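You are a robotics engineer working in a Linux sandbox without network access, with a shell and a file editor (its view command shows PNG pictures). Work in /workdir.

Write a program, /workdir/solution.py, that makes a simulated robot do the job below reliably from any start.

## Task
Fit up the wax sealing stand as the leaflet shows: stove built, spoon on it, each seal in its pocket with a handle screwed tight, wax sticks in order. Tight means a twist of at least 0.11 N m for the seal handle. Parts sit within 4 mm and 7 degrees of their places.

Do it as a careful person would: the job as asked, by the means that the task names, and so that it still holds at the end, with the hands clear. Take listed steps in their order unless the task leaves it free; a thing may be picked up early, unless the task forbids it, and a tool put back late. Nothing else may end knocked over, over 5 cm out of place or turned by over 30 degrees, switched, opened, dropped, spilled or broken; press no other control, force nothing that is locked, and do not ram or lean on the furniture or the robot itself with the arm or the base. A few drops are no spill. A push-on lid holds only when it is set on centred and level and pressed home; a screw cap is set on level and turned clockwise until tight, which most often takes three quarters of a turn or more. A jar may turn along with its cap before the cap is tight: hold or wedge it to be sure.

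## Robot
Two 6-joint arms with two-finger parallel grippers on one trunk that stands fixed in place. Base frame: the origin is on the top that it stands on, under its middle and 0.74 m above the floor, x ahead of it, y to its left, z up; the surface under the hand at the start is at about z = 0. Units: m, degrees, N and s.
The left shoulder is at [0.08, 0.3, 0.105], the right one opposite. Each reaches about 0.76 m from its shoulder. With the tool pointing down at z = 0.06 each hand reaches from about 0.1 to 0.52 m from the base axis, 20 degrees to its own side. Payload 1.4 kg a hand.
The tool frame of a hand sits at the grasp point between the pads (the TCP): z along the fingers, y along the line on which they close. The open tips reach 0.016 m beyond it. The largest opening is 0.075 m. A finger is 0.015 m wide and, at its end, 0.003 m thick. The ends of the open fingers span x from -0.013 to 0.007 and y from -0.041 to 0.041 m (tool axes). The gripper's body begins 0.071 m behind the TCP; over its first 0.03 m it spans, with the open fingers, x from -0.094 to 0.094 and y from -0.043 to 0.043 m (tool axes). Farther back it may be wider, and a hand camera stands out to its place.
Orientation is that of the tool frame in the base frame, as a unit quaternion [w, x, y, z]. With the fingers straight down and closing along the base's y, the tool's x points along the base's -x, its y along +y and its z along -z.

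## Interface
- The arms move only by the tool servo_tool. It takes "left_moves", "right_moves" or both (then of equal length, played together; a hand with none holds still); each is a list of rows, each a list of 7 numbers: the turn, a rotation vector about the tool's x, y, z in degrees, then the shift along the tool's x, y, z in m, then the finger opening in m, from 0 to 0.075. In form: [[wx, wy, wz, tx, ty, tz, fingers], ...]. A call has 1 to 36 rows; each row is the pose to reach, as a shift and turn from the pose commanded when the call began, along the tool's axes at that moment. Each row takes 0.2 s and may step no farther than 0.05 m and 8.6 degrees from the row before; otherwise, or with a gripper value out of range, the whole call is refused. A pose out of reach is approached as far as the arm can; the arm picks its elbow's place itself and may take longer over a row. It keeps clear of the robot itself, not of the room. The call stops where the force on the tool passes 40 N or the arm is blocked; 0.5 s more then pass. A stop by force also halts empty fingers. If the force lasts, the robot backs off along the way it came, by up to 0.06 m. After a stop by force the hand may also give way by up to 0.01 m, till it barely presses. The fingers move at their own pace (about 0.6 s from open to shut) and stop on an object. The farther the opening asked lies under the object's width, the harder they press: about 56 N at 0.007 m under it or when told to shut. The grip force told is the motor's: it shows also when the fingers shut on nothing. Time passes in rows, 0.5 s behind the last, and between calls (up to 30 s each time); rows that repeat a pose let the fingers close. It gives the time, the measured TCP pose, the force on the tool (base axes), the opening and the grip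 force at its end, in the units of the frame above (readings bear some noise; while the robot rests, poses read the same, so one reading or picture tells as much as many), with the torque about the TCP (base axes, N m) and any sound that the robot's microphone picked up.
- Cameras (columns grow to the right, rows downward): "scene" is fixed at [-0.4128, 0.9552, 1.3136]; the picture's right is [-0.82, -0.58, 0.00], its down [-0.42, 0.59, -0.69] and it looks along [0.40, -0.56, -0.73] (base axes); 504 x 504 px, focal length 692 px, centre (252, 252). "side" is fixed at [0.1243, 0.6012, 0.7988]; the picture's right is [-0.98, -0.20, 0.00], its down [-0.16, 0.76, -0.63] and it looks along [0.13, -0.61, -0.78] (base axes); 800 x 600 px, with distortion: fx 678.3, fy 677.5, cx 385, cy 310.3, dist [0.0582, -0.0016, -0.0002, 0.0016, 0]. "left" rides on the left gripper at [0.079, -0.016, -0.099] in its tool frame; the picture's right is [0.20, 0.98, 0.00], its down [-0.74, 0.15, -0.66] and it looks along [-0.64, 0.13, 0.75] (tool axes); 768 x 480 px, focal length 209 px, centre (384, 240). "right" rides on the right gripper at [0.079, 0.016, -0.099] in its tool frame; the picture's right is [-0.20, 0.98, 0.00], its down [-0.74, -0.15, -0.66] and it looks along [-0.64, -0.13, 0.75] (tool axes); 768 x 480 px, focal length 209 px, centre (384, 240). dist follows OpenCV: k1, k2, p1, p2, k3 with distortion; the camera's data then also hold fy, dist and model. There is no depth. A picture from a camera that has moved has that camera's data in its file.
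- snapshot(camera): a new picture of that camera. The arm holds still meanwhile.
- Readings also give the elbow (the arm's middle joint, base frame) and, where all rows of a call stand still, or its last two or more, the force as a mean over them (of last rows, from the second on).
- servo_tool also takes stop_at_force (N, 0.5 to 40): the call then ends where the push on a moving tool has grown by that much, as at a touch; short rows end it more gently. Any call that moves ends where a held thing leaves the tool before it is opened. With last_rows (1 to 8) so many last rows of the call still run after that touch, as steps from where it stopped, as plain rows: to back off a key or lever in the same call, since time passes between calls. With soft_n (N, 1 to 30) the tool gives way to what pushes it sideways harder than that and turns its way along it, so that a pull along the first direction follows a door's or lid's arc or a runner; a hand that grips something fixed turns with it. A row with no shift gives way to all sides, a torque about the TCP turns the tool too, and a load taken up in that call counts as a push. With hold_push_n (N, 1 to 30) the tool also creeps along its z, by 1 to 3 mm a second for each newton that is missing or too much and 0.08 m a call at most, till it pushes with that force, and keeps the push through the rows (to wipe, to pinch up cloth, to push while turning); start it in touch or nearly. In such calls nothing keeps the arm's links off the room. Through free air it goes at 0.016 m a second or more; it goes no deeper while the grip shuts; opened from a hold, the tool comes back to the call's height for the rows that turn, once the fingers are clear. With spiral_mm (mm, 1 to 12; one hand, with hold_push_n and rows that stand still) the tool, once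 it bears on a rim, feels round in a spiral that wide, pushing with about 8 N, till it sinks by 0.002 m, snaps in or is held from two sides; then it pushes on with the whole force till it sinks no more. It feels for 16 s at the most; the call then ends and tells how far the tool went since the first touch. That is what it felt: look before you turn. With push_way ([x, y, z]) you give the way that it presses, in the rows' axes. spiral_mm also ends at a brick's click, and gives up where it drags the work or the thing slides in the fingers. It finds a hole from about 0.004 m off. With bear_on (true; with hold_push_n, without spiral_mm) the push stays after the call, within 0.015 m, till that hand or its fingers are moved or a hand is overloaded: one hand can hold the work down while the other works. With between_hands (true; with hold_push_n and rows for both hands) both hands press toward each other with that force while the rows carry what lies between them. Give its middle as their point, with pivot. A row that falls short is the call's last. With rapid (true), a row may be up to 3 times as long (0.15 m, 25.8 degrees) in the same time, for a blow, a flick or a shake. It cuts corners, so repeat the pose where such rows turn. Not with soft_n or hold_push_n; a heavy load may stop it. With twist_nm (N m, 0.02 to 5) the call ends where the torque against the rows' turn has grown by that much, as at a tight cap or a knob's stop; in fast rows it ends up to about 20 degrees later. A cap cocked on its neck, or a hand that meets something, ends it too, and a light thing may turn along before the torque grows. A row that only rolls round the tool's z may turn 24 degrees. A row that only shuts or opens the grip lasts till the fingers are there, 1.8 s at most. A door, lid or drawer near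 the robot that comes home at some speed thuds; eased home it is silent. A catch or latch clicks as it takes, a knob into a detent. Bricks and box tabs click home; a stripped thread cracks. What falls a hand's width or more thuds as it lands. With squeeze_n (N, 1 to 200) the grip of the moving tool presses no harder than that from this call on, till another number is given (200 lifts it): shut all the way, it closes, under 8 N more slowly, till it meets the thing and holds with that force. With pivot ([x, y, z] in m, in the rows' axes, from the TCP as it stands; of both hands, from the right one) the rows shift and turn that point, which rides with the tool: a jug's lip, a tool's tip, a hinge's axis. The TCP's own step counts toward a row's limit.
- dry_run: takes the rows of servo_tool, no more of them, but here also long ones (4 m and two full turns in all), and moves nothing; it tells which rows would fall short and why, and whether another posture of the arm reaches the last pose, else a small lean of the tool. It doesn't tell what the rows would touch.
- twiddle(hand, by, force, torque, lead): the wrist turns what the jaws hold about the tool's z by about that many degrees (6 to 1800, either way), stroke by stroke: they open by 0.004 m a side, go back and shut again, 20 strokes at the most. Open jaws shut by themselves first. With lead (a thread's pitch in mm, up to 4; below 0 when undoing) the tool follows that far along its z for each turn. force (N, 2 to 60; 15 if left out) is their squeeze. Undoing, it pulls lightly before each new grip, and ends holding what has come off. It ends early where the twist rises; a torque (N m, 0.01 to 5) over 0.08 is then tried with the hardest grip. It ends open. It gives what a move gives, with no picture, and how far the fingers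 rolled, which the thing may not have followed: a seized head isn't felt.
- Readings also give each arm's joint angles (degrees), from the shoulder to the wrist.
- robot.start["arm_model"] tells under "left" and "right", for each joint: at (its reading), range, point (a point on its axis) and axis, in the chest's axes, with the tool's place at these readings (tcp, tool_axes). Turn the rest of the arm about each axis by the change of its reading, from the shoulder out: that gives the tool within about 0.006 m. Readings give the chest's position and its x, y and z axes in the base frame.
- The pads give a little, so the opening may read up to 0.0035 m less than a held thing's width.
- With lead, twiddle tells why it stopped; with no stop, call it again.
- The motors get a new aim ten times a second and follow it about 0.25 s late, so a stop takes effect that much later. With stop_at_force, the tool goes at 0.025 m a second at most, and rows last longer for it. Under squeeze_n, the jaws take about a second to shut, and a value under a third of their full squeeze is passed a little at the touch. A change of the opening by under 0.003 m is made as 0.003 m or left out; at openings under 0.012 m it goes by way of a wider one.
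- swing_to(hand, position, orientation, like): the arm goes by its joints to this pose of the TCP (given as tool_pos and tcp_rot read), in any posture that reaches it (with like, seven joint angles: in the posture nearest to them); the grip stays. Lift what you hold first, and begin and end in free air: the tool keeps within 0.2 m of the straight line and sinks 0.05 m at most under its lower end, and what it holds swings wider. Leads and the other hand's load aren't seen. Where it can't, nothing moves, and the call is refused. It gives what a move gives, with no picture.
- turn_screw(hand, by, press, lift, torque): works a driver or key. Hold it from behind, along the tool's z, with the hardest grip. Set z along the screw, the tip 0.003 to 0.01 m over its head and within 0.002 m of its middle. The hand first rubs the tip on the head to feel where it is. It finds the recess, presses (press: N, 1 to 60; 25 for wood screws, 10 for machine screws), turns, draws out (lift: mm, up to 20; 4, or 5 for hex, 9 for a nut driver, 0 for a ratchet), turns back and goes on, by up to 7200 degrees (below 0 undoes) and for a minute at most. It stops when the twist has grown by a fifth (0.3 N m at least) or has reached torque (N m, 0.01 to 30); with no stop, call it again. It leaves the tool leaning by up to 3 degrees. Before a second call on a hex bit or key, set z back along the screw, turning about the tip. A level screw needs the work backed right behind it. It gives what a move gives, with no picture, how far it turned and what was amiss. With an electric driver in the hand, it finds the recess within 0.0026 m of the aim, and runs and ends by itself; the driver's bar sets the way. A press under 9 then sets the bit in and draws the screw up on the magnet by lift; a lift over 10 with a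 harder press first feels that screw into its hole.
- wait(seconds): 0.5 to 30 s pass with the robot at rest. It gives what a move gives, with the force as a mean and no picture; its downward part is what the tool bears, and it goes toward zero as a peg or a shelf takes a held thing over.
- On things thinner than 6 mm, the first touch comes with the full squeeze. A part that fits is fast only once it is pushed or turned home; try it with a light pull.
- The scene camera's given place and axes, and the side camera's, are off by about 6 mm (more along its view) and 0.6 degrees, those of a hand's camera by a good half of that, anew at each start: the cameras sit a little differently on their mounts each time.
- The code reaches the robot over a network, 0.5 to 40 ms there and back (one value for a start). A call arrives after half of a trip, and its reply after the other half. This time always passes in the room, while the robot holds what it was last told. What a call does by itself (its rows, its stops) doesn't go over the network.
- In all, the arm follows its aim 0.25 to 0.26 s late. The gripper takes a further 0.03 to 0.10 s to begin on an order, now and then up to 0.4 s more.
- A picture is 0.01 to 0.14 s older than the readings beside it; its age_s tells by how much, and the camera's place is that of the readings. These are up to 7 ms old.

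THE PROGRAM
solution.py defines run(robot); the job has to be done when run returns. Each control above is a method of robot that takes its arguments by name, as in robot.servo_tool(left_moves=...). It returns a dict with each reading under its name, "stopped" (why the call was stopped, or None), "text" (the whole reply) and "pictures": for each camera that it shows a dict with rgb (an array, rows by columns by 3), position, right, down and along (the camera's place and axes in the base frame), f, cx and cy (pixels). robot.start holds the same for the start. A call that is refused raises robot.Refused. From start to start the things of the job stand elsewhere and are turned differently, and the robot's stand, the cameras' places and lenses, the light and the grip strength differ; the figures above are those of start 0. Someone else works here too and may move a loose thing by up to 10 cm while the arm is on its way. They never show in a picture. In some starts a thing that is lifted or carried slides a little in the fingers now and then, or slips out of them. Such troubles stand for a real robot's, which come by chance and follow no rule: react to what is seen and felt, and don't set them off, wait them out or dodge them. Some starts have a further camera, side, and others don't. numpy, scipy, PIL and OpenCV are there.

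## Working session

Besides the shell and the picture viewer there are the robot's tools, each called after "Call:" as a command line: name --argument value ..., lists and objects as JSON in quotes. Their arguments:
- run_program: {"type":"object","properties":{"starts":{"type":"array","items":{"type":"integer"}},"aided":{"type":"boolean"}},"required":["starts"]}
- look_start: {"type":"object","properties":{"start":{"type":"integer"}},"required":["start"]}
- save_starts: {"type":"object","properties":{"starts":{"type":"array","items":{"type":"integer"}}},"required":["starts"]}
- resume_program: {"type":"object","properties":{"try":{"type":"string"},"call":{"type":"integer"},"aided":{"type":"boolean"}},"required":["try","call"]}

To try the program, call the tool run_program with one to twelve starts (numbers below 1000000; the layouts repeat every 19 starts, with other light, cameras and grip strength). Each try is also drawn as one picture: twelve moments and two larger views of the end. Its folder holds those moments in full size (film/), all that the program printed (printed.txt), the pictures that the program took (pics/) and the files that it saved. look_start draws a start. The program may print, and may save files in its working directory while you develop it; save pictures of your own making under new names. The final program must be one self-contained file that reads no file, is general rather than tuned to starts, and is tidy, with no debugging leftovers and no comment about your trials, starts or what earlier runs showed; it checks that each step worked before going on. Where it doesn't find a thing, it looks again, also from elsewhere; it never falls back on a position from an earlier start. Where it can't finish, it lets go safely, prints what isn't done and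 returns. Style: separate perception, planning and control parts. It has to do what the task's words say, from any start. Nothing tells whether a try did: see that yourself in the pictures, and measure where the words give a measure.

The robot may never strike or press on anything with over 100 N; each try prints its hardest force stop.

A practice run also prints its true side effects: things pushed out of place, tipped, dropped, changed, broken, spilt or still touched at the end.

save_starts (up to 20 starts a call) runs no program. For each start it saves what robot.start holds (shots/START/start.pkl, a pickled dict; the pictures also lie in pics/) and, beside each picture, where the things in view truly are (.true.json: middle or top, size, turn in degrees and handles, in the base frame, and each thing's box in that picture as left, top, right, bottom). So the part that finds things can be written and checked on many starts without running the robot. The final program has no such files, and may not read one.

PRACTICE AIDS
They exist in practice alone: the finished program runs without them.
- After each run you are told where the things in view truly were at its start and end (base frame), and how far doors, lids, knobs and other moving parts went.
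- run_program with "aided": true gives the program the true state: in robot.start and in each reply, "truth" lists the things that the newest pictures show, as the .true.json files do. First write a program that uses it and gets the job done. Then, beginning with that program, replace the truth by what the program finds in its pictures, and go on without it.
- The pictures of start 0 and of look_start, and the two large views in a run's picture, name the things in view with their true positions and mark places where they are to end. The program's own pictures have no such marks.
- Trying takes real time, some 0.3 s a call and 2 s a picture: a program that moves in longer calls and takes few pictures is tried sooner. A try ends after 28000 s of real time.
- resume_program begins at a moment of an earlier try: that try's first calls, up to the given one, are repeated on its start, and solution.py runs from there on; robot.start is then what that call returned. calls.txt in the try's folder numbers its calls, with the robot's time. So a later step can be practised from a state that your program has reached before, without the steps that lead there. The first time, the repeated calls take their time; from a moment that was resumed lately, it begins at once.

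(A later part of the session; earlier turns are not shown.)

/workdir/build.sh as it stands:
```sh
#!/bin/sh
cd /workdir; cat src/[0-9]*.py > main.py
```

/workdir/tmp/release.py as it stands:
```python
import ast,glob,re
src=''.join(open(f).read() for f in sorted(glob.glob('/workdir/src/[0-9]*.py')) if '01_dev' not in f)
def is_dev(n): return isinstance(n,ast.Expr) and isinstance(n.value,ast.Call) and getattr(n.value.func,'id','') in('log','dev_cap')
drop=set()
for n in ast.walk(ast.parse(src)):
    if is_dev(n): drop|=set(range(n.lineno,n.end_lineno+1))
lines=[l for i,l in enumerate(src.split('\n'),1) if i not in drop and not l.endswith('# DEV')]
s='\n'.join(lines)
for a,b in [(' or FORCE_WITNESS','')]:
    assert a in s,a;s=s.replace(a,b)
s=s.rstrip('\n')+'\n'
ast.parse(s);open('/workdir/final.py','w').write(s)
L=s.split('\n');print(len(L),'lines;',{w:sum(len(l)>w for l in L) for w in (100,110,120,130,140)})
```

Call:
run_program --starts '[3032,3034,3035,3039]' --aided true

```text
start 3032: the program ran to its end; ended at 473 s after 292 calls; force stops 0; side effects: none; picture: runs/031_start3032/film.png
truly, at the start (base frame, m): tea light middle [0.289, 0.201, 0.016], turned -69.0 degrees; stove leg middle [0.377, 0.19, 0.044], turned -90.0 degrees; stove leg middle [0.422, 0.19, 0.044], turned -90.0 degrees; stove leg middle [0.467, 0.19, 0.044], turned -90.0 degrees; stove plate middle [0.257, -0.31, 0.013], turned 133.0 degrees; melting spoon middle [0.17, 0.091, 0.011], turned 135.0 degrees; square seal middle [0.407, -0.21, 0.023], turned -90.0 degrees; hexagon seal middle [0.455, -0.199, 0.023], turned 61.0 degrees; oval seal middle [0.315, -0.221, 0.023], turned 165.0 degrees; sealing wax stick middle [0.422, 0.255, 0.054], turned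 -90.0 degrees; sealing wax stick middle [0.467, 0.255, 0.054], turned -90.0 degrees; sealing wax stick middle [0.377, 0.255, 0.054], turned -90.0 degrees; seal handle middle [0.37, -0.363, 0.02], turned 10.0 degrees; seal handle middle [0.466, -0.373, 0.02], turned 34.0 degrees; seal handle middle [0.509, -0.325, 0.018], turned -74.0 degrees; sealing stand middle [0.407, -0.01, 0.051], turned -90.0 degrees
truly, at the end (base frame, m): tea light middle [0.289, 0.201, 0.016], turned -69.0 degrees; stove leg middle [0.377, 0.19, 0.044], turned -90.0 degrees; stove leg middle [0.422, 0.19, 0.044], turned -90.0 degrees; stove leg middle [0.467, 0.19, 0.044], turned -90.0 degrees; stove plate middle [0.257, -0.31, 0.013], turned 132.0 degrees; melting spoon middle [0.418, 0.336, 0.016], turned 15.0 degrees; square seal middle [0.407, -0.21, 0.023], turned -90.0 degrees; hexagon seal middle [0.455, -0.199, 0.023], turned 61.0 degrees; oval seal middle [0.315, -0.221, 0.023], turned 164.0 degrees; sealing wax stick middle [0.422, 0.255, 0.054], turned -90.0 degrees; sealing wax stick middle [0.467, 0.255, 0.054], turned -90.0 degrees; sealing wax stick middle [0.377, 0.255, 0.054], turned -90.0 degrees; seal handle middle [0.37, -0.363, 0.02], turned 10.0 degrees; seal handle middle [0.466, -0.374, 0.02], turned 37.0 degrees; seal handle middle [0.509, -0.325, 0.018], turned -72.0 degrees; sealing stand middle [0.407, -0.01, 0.051], turned -90.0 degrees
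Trouble: the melting spoon is not where it was.
Trouble: the hand does not get to the melting spoon.
Trouble: the hand does not get to the melting spoon.

start 3034: the program ran to its end; ended at 526 s after 344 calls; force stops 0; side effects: none; picture: runs/031_start3034/film.png
truly, at the start (base frame, m): tea light middle [0.161, 0.051, 0.016], turned 42.0 degrees; stove leg middle [0.327, 0.14, 0.044], turned -90.0 degrees; stove leg middle [0.372, 0.14, 0.044], turned -90.0 degrees; stove leg middle [0.417, 0.14, 0.044], turned -90.0 degrees; stove plate middle [0.235, -0.193, 0.013], turned -126.0 degrees; melting spoon middle [0.209, -0.028, 0.016], turned 167.0 degrees; square seal middle [0.453, -0.151, 0.023], turned -14.0 degrees; hexagon seal middle [0.453, -0.215, 0.023], turned -77.0 degrees; oval seal middle [0.297, -0.26, 0.023], turned 0.0 degrees; sealing wax stick middle [0.372, 0.205, 0.054], turned -90.0 degrees; sealing wax stick middle [0.417, 0.205, 0.054], turned -90.0 degrees; sealing wax stick middle [0.327, 0.205, 0.054], turned -90.0 degrees; seal handle middle [0.463, -0.418, 0.018], turned -1.0 degrees; seal handle middle [0.344, -0.379, 0.02], turned 10.0 degrees; seal handle middle [0.391, -0.367, 0.02], turned -37.0 degrees; wax sealing stand leaflet middle [0.578, -0.111, 0.133], turned -90.0 degrees
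truly, at the end (base frame, m): tea light middle [0.161, 0.051, 0.016], turned 42.0 degrees; stove leg middle [0.327, 0.14, 0.044], turned -90.0 degrees; stove leg middle [0.372, 0.14, 0.044], turned -90.0 degrees; stove leg middle [0.417, 0.14, 0.044], turned -90.0 degrees; stove plate middle [0.233, -0.194, 0.013], turned -127.0 degrees; melting spoon middle [0.232, 0.206, 0.016], turned -78.0 degrees; square seal middle [0.453, -0.151, 0.023], turned -14.0 degrees; hexagon seal middle [0.453, -0.215, 0.023], turned -77.0 degrees; oval seal middle [0.297, -0.26, 0.023], turned 0.0 degrees; sealing wax stick middle [0.372, 0.205, 0.054], turned -90.0 degrees; sealing wax stick middle [0.417, 0.205, 0.054], turned -90.0 degrees; sealing wax stick middle [0.327, 0.205, 0.054], turned -90.0 degrees; seal handle middle [0.463, -0.418, 0.018], turned -1.0 degrees; seal handle middle [0.344, -0.379, 0.02], turned 10.0 degrees; seal handle middle [0.391, -0.367, 0.02], turned -37.0 degrees; sealing stand middle [0.357, -0.06, 0.051], turned -90.0 degrees
Trouble: the hand does not get to the melting spoon.

start 3035: the program ran to its end; ended at 734 s after 404 calls; force stops 0; side effects: none; picture: runs/031_start3035/film.png
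truly, at the start (base frame, m): tea light middle [0.176, 0.056, 0.014], turned 31.0 degrees; stove leg middle [0.377, 0.14, 0.044], turned -90.0 degrees; stove leg middle [0.422, 0.14, 0.044], turned -90.0 degrees; stove leg middle [0.467, 0.14, 0.044], turned -90.0 degrees; stove plate middle [0.245, -0.291, 0.013], turned -123.0 degrees; melting spoon middle [0.173, -0.123, 0.007], turned -94.0 degrees; square seal middle [0.325, -0.267, 0.023], turned -104.0 degrees; hexagon seal middle [0.298, -0.219, 0.023], turned -88.0 degrees; oval seal middle [0.481, -0.283, 0.023], turned 63.0 degrees; sealing wax stick middle [0.422, 0.205, 0.054], turned -90.0 degrees; sealing wax stick middle [0.467, 0.205, 0.054], turned -90.0 degrees; sealing wax stick middle [0.377, 0.205, 0.054], turned -90.0 degrees; seal handle middle [0.315, -0.363, 0.02], turned -158.0 degrees; seal handle middle [0.312, -0.421, 0.02], turned -79.0 degrees; seal handle middle [0.467, -0.391, 0.02], turned -63.0 degrees; sealing stand middle [0.407, -0.06, 0.051], turned -90.0 degrees
truly, at the end (base frame, m): tea light middle [0.432, -0.02, 0.04], turned 142.0 degrees; stove leg middle [0.455, -0.007, 0.054], turned -104.0 degrees; stove leg middle [0.432, -0.046, 0.054], turned -99.0 degrees; stove leg middle [0.409, -0.007, 0.054], turned -131.0 degrees; stove plate middle [0.432, -0.027, 0.085], turned -90.0 degrees; melting spoon middle [0.432, 0.021, 0.088], turned -90.0 degrees; square seal middle [0.325, -0.267, 0.023], turned -104.0 degrees; hexagon seal middle [0.298, -0.219, 0.023], turned -88.0 degrees; oval seal middle [0.481, -0.283, 0.023], turned 63.0 degrees; sealing wax stick middle [0.422, 0.205, 0.054], turned -90.0 degrees; sealing wax stick middle [0.467, 0.205, 0.054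], turned -90.0 degrees; sealing wax stick middle [0.377, 0.205, 0.054], turned -90.0 degrees; seal handle middle [0.315, -0.364, 0.021], turned -158.0 degrees; seal handle middle [0.312, -0.42, 0.02], turned -82.0 degrees; seal handle middle [0.468, -0.391, 0.02], turned -63.0 degrees; sealing stand middle [0.407, -0.06, 0.051], turned -90.0 degrees

start 3039: the program ran to its end; ended at 564 s after 330 calls; force stops 0; side effects: none; picture: runs/031_start3039/film.png
truly, at the start (base frame, m): tea light middle [0.184, 0.077, 0.016], turned 176.0 degrees; stove leg middle [0.377, 0.24, 0.044], turned -90.0 degrees; stove leg middle [0.422, 0.24, 0.044], turned -90.0 degrees; stove leg middle [0.467, 0.24, 0.044], turned -90.0 degrees; stove plate middle [0.282, 0.004, 0.013], turned -77.0 degrees; melting spoon middle [0.191, 0.244, 0.012], turned -167.0 degrees; square seal middle [0.308, -0.094, 0.023], turned 3.0 degrees; hexagon seal middle [0.448, -0.163, 0.023], turned -76.0 degrees; oval seal middle [0.322, -0.139, 0.023], turned -81.0 degrees; sealing wax stick middle [0.422, 0.305, 0.054], turned -90.0 degrees; sealing wax stick middle [0.467, 0.305, 0.054], turned -90.0 degrees; sealing wax stick middle [0.377, 0.305, 0.054], turned -90.0 degrees; seal handle middle [0.405, -0.332, 0.018], turned -92.0 degrees; seal handle middle [0.402, -0.265, 0.02], turned -6.0 degrees; seal handle middle [0.333, -0.291, 0.02], turned 29.0 degrees; sealing stand middle [0.407, 0.04, 0.051], turned -90.0 degrees
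truly, at the end (base frame, m): tea light middle [0.432, 0.08, 0.04], turned -163.0 degrees; stove leg middle [0.454, 0.094, 0.054], turned -113.0 degrees; stove leg middle [0.431, 0.054, 0.054], turned -110.0 degrees; stove leg middle [0.408, 0.094, 0.054], turned -117.0 degrees; stove plate middle [0.432, 0.074, 0.085], turned -90.0 degrees; melting spoon middle [0.431, 0.123, 0.088], turned -89.0 degrees; square seal middle [0.308, -0.094, 0.023], turned 3.0 degrees; hexagon seal middle [0.448, -0.163, 0.023], turned -76.0 degrees; oval seal middle [0.322, -0.139, 0.023], turned -81.0 degrees; sealing wax stick middle [0.422, 0.305, 0.054], turned -90.0 degrees; sealing wax stick middle [0.467, 0.305, 0.054], turned -90.0 degrees; sealing wax stick middle [0.377, 0.305, 0.054], turned -90.0 degrees; seal handle middle [0.405, -0.332, 0.018], turned -92.0 degrees; seal handle middle [0.402, -0.265, 0.02], turned -4.0 degrees; seal handle middle [0.333, -0.291, 0.02], turned 29.0 degrees; blue work board middle [0.347, 0.04, 0.013], turned -90.0 degrees
```

```bash
cd /workdir; for r in 3032 3034 3035 3039; do echo == $r; grep -E "INJECT|RIGHT|staging|TROUBLE|FOOLED|Trace|Error|refused|seek|seated|^melting" runs/031_start$r/my.txt | cut -c1-200; done
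```

```text
== 3032
INJECT True 2.259768847761853
TROUBLE the melting spoon is not where it was t 114/42 attempt:2499 overturn:20 pick:2181
 seek 0.13 [('melting spoon', array([-284.,  125.,    7.]), '(-284 125 7 y127 t4)')]
INJECT True 2.9522401521820845
 seek 0.13 [('melting spoon', array([-155.,    6.,   18.]), '(-156 6 17 y-62 t159)')]
INJECTED [ -2.4  32.5 -94.5] (-156 6 17 y-62 t159)
RIGHTING 179/86
 staging melting spoon left [-102.8  361.4   24.2] 2.2882253252351963 inf
 seek 0.13 [('melting spoon', array([-140.,  321.,   16.]), '(-140 321 16 y52 t4)')]
RIGHTED True 224/115 85s [-4.5  0.1 99.9] (-140 321 16 y52 t4)
INJECT True 2.918673959534112
TROUBLE the hand does not get to the melting spoon t 236/130 attempt:2499 overturn:20 pick:2187
INJECT True 3.0591203500345046
 seek 0.13 [('melting spoon', array([-114.,  285.,   18.]), '(-114 285 17 y-57 t159)')]
INJECTED [ -2.  -32.5 -94.5] (-114 285 17 y-57 t159)
RIGHTING 290/167
 staging melting spoon left [-62.8 361.4  24.2] 2.267482863290811 inf
TROUBLE the hand does not get to the melting spoon t 305/181 attempt:2499 plan:2466 pick:2187
 staging melting spoon left [-22.8 361.4  24.2] 2.3772791899541543 inf
 seek 0.13 [('melting spoon', array([-65., 354.,  16.]), '(-64 354 16 y14 t4)')]
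RIGHTED True 366/224 154s [-4.9  0.  99.9] (-64 354 16 y14 t4)
INJECT True 5.727175352929855
 seek 0.13 [('melting spoon', array([-167.,  -54.,   18.]), '(-167 -54 17 y-126 t159)')]
INJECTED [ -2.3 -32.5 -94.5] (-167 -54 17 y-126 t159)
RIGHTING 417/262
 staging melting spoon left [ 57.2 361.4  24.2] 2.99355292153387 inf
 seek 0.13 [('melting spoon', array([ 11., 346.,  16.]), '(11 346 16 y15 t4)')]
RIGHTED True 466/291 109s [-4.9 -0.  99.9] (11 346 16 y15 t4)
== 3034
INJECT False 0.7358864065741277
 seek 0.13 [('melting spoon', array([-140.,  220.,   16.]), '(-140 220 16 y150 t4)')]
INJECTED [-4.4  0.  99.9] (-140 220 16 y150 t4)
INJECT False 0.370298778815879
 seek 0.13 [('melting spoon', array([-141.,  220.,   16.]), '(-141 220 16 y150 t4)')]
INJECTED [-4.4  0.1 99.9] (-141 220 16 y150 t4)
INJECT False 0.41298179003053515
 seek 0.13 [('melting spoon', array([-61., 340.,  16.]), '(-61 339 16 y150 t4)')]
INJECTED [-4.4 -0.  99.9] (-61 339 16 y150 t4)
RIGHTING 211/136
 staging melting spoon left [-182.9  220.     8.1] 0.45104232097449737 inf
 seek 0.13 [('melting spoon', array([-142.,  220.,   16.]), '(-141 219 16 y180 t4)')]
RIGHTED True 241/157 58s [-4.5  0.  99.9] (-141 219 16 y180 t4)
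INJECT False 0.426091350872024
 seek 0.13 [('melting spoon', array([-140.,  301.,   16.]), '(-140 301 16 y121 t4)')]
INJECTED [-4.3 -0.  99.9] (-140 301 16 y121 t4)
INJECT True 4.311456068580178
 seek 0.13 [('melting spoon', array([-114., -272.,   18.]), '(-114 -272 17 y-56 t159)')]
INJECTED [ -2.1 -32.5 -94.5] (-114 -272 17 y-56 t159)
RIGHTING 326/225
 staging melting spoon right [ -78.6 -337.2   24.2] 3.0781168150828195 inf
 seek 0.13 [('melting spoon', array([ -96., -295.,   16.]), '(-96 -295 16 y-74 t4)')]
RIGHTED True 388/254 95s [-4.5  0.1 99.9] (-96 -295 16 y-74 t4)
INJECT True 11.872214363443206
 seek 0.13 [('melting spoon', array([-44., 333.,  18.]), '(-44 333 17 y30 t159)')]
INJECTED [ -2.4 -32.6 -94.5] (-44 333 17 y30 t159)
RIGHTING 443/289
 staging melting spoon left [-102.8  158.6   24.2] 2.2355302279367533 inf
TROUBLE the hand does not get to the melting spoon t 465/305 attempt:2499 plan:2466 pick:2187
 staging melting spoon left [-118.6  222.8   24.2] 2.552624789805023 inf
 seek 0.13 [('melting spoon', array([-126.,  266.,   16.]), '(-125 266 16 y-78 t4)')]
RIGHTED True 520/342 147s [-4.6 -0.  99.9] (-125 266 16 y-78 t4)
== 3035
  seated True (25 40 40 y142 t0)
  seated True (48 53 54 y-104 t0)
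  seated True (25 13 54 y-99 t0)
  seated True (2 53 54 y-132 t0)
  seated True (24 33 85 y-90 t0)
INJECT False 2.384765532557329
 seek 0.13 [('melting spoon', array([-178., -181.,   16.]), '(-178 -181 16 y-119 t4)')]
INJECTED [-4.5 -0.  99.9] (-178 -181 16 y-119 t4)
INJECT True 3.081150879097251
  refused [-11.5 -19.1 104.7  70.9  90.7   0. ] 0.05878356107724694
 seek 0.13 [('melting spoon', array([-197.,  194.,   18.]), '(-197 194 17 y59 t159)')]
INJECTED [ -2.4 -32.6 -94.5] (-197 194 17 y59 t159)
FOOLED (24 82 93 y-89 t178)
 seek 0.13 [('melting spoon', array([24., 82., 89.]), '(24 82 93 y-89 t178)')]
 seek 0.13 [('melting spoon', array([24., 81., 95.]), '(24 82 93 y-89 t178)')]
 staging melting spoon left [-140.   177.1   24.2] 2.4276138283387985 inf
 seek 0.13 [('melting spoon', array([-140.,  231.,   15.]), '(-140 231 16 y-92 t4)')]
melting spoon right 2.01 [[62.0, 37.0, 81.0, 28.0, 73.0, -19.0], [33.0, 35.0, 68.0, 52.0, 54.0, -47.0]] t 638/353
  seated True (25 81 88 y-90 t0)
== 3039
  seated True (25 40 40 y-163 t0)
  seated True (47 54 54 y-112 t0)
  seated True (24 14 54 y-109 t0)
  seated True (1 54 54 y-115 t0)
  seated True (25 34 85 y-90 t0)
INJECT True 2.9814394246040834
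 seek 0.13 [('melting spoon', array([-159., -156.,   18.]), '(-159 -156 17 y-53 t159)')]
INJECTED [ -2.1 -32.5 -94.5] (-159 -156 17 y-53 t159)
FOOLED (25 83 93 y-89 t178)
 seek 0.13 [('melting spoon', array([24., 83., 94.]), '(25 83 93 y-89 t178)')]
 staging melting spoon left [-102.8  201.4   24.2] 2.705085809913359 inf
 seek 0.13 [('melting spoon', array([-127.,  186.,   16.]), '(-127 186 16 y28 t4)')]
melting spoon left 2.18 [[48.0, -15.0, 149.0, 42.0, 110.0, -108.0], [10.0, 24.0, 87.0, 67.0, 70.0, 99.0]] t 475/276
  seated True (24 83 88 y-89 t0)
```

```bash
cd /workdir && grep -B14 "TROUBLE" runs/031_start3032/my.txt | grep -v "foot\|sides\|^      melt" | cut -c1-170 | tail -50; echo; grep -B14 "TROUBLE" runs/031_start3034/my.txt | grep -v "foot\|sides\|^      melt" | cut -c1-170
```

```text
      stove plate [-146. -305.   13.] [-0. -0.  1.] 572 0.79 0.85 True
      square seal [  47. -189.   23.] [-0. -0.  1.] 356 0.36 0.83 True
      square seal [   0. -200.   23.] [0. 0. 1.] 329 0.68 0.78 True
      hexagon seal [  48. -189.   23.] [-0. -0.  1.] 367 0.68 0.81 True
      oval seal [  46. -189.   22.] [-0. -0.  1.] 374 0.32 0.70 True
      oval seal [ -92. -211.   23.] [-0.  0.  1.] 343 0.70 0.74 True
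      tea light [-118.  211.   17.] [0. 0. 1.] 310 0.68 0.80 True
stock [('red wax stick', array([ 15., 265.,  54.]), '(15 265 54 y-90 t0)'), ('green wax stick', array([ 60., 265.,  54.]), '(60 265 54 y-90 t0)'), ('blue wax stick', arra
INJECT True 2.259768847761853
    track melting spoon -0.0 -0.0 0.0 | -0.0 0.0 0.0 165 0.02
TROUBLE the melting spoon is not where it was t 114/42 attempt:2499 overturn:20 pick:2181
--
 seek 0.13 [('melting spoon', array([-140.,  321.,   16.]), '(-140 321 16 y52 t4)')]
RIGHTED True 224/115 85s [-4.5  0.1 99.9] (-140 321 16 y52 t4)
INJECT True 2.918673959534112
    track melting spoon 0.1 -0.2 0.1 | 0.1 -0.0 -0.1 165 0.76
  pick 0.03 0.1 -1.2 -1.2 | -0.5 -0.2 0.2 [ 51   0  67  24 158  80]
    track melting spoon 0.1 -0.2 0.2 | 0.1 -0.1 -0.1 330 0.76
  pick 0.012 -0.1 0.1 -0.6 | -0.4 0.0 0.1 [ 28   0  67  20 150  83]
    track melting spoon 0.1 -0.3 0.3 | 0.2 -0.1 0.0 495 0.76
  pick 0 2.5 0.5 5.7 | 1.0 -0.9 -0.7 [ 24   0  66   8 146  79]
    track melting spoon 0.1 -0.4 0.3 | 0.3 -0.2 0.0 660 0.77
  pick 0 2.7 0.4 5.5 | 0.9 -1.0 -0.6 [ 24   0  66   1 150  78]
    track melting spoon 0.2 -0.4 0.3 | 0.3 -0.2 0.0 660 0.78
  pick 0 2.6 0.6 5.4 | 0.8 -1.0 -0.7 [ 24   0  66   1 143  75]
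TROUBLE the hand does not get to the melting spoon t 236/130 attempt:2499 overturn:20 pick:2187
--
 seek 0.13 [('melting spoon', array([-114.,  285.,   18.]), '(-114 285 17 y-57 t159)')]
INJECTED [ -2.  -32.5 -94.5] (-114 285 17 y-57 t159)
RIGHTING 290/167
 staging melting spoon left [-62.8 361.4  24.2] 2.267482863290811 inf
    track melting spoon 0.0 -0.0 0.1 | -0.0 -0.0 0.2 184 0.62
  pick 0.03 -2.2 -1.5 -1.4 | -0.1 0.3 -0.3 [  0   0  49  24 237  80]
    track melting spoon -0.0 0.0 0.1 | -0.0 -0.0 0.1 390 0.61
  pick 0.012 -0.6 -0.5 -0.7 | -0.0 0.3 0.1 [  0   0  49  24 227  81]
    track melting spoon -0.0 0.1 0.2 | -0.0 -0.1 0.1 598 0.61
  pick 0 0.7 0.7 10.1 | -0.9 0.2 0.6 [  0   0  48  16 233  79]
    track melting spoon -0.1 0.2 0.3 | -0.1 -0.1 0.1 806 0.62
  pick 0 0.9 0.8 10.1 | -0.9 0.1 0.8 [  0   0  46  18 233  80]
    track melting spoon -0.1 0.2 0.3 | -0.1 -0.1 0.0 830 0.62
  pick 0 0.5 0.6 9.6 | -1.0 0.4 0.8 [  0   0  46  14 221  75]
TROUBLE the hand does not get to the melting spoon t 305/181 attempt:2499 plan:2466 pick:2187

 seek 0.13 [('melting spoon', array([-44., 333.,  18.]), '(-44 333 17 y30 t159)')]
INJECTED [ -2.4 -32.6 -94.5] (-44 333 17 y30 t159)
RIGHTING 443/289
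 staging melting spoon left [-102.8  158.6   24.2] 2.2355302279367533 inf
    track melting spoon 0.1 0.0 0.1 | -0.0 -0.0 -0.0 208 0.72
  pick 0.03 -0.5 0.8 1.1 | 0.1 -0.1 -0.2 [ 81  10  62  44 120  88]
    track melting spoon 0.0 0.0 0.2 | 0.0 -0.1 -0.0 416 0.71
  pick 0.012 -1.1 0.8 -0.2 | 0.1 0.3 0.2 [ 81  10  59  42 113  91]
    track melting spoon -0.0 0.0 0.2 | -0.0 -0.1 0.0 615 0.70
  pick 0 0.4 -1.6 9.2 | 0.1 -0.2 -0.4 [ 76  10  58  29 122  89]
    track melting spoon -0.0 -0.0 0.3 | -0.0 -0.1 0.1 813 0.70
  pick 0 0.6 -1.7 9.4 | 0.3 -0.3 -0.5 [ 75  11  60  33 114  88]
    track melting spoon -0.1 -0.0 0.3 | 0.0 -0.1 0.1 803 0.69
  pick 0 0.6 -1.7 9.5 | 0.2 -0.3 -0.5 [ 78  10  61  31 115  88]
TROUBLE the hand does not get to the melting spoon t 465/305 attempt:2499 plan:2466 pick:2187
```

```bash
cd /workdir && ./build.sh && ./py tmp/release.py && ./py tmp/undef.py final.py; cp final.py solution.py && cp final.py tmp/final_032.py && rm -rf tmp/src_032 && cp -r src tmp/src_032 && wc -l solution.py && head -40 solution.py && grep -n -i -E "truth|open\(|pickle|debug" solution.py
```

```text
2489 lines; {100: 325, 110: 141, 120: 0, 130: 0, 140: 0}
unused local thick finger_points
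unused local middle resting
unused local i genexpr
unused local i genexpr
unused local agreement search
unused local bulk fit_loose
unused local hand elbow_room
unused local radii elbow_room
unused local forearm elbow_room
unused local start ramp
unused local before ramp
unused local end ramp
unused local after ramp
unused globals {'wax_stick', 'run'}
unused methods/attrs set()
2488 solution.py
"""Fit up the wax sealing stand as its leaflet shows.

All poses are 4x4 matrices in the cell frame: the origin lies on the table under the middle of the stand, x points
away from the robot, z up. Every hand-camera picture is located in that frame from the stand's edges and the board's
grid, which also calibrates the arms.

Parts of this file: geometry, the things of the job, perception, planning, control, the job's steps.
"""
import itertools
import re
from collections import Counter
from dataclasses import dataclass
from functools import cached_property
from operator import attrgetter, itemgetter

import cv2
import numpy as np
from scipy.linalg import block_diag
from scipy.spatial.transform import Rotation

# ======================================================================================================== geometry

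X, Y, Z = np.eye(3)
rad, deg = np.radians, np.degrees


def unit(v):
    return v / (np.linalg.norm(v, axis=-1, keepdims=True) + 1e-12)


def wrap(angle, period=2 * np.pi):
    return (angle + period / 2) % period - period / 2


def rot(vector):
    """Rotation matrices of one or many rotation vectors."""
    vector = np.asarray(vector, float)
    if vector.ndim == 1:
        return cv2.Rodrigues(vector)[0]
    angle, cross = np.linalg.norm(vector, axis=-1)[..., None, None], np.cross(np.eye(3), unit(vector)[..., None, :])
```

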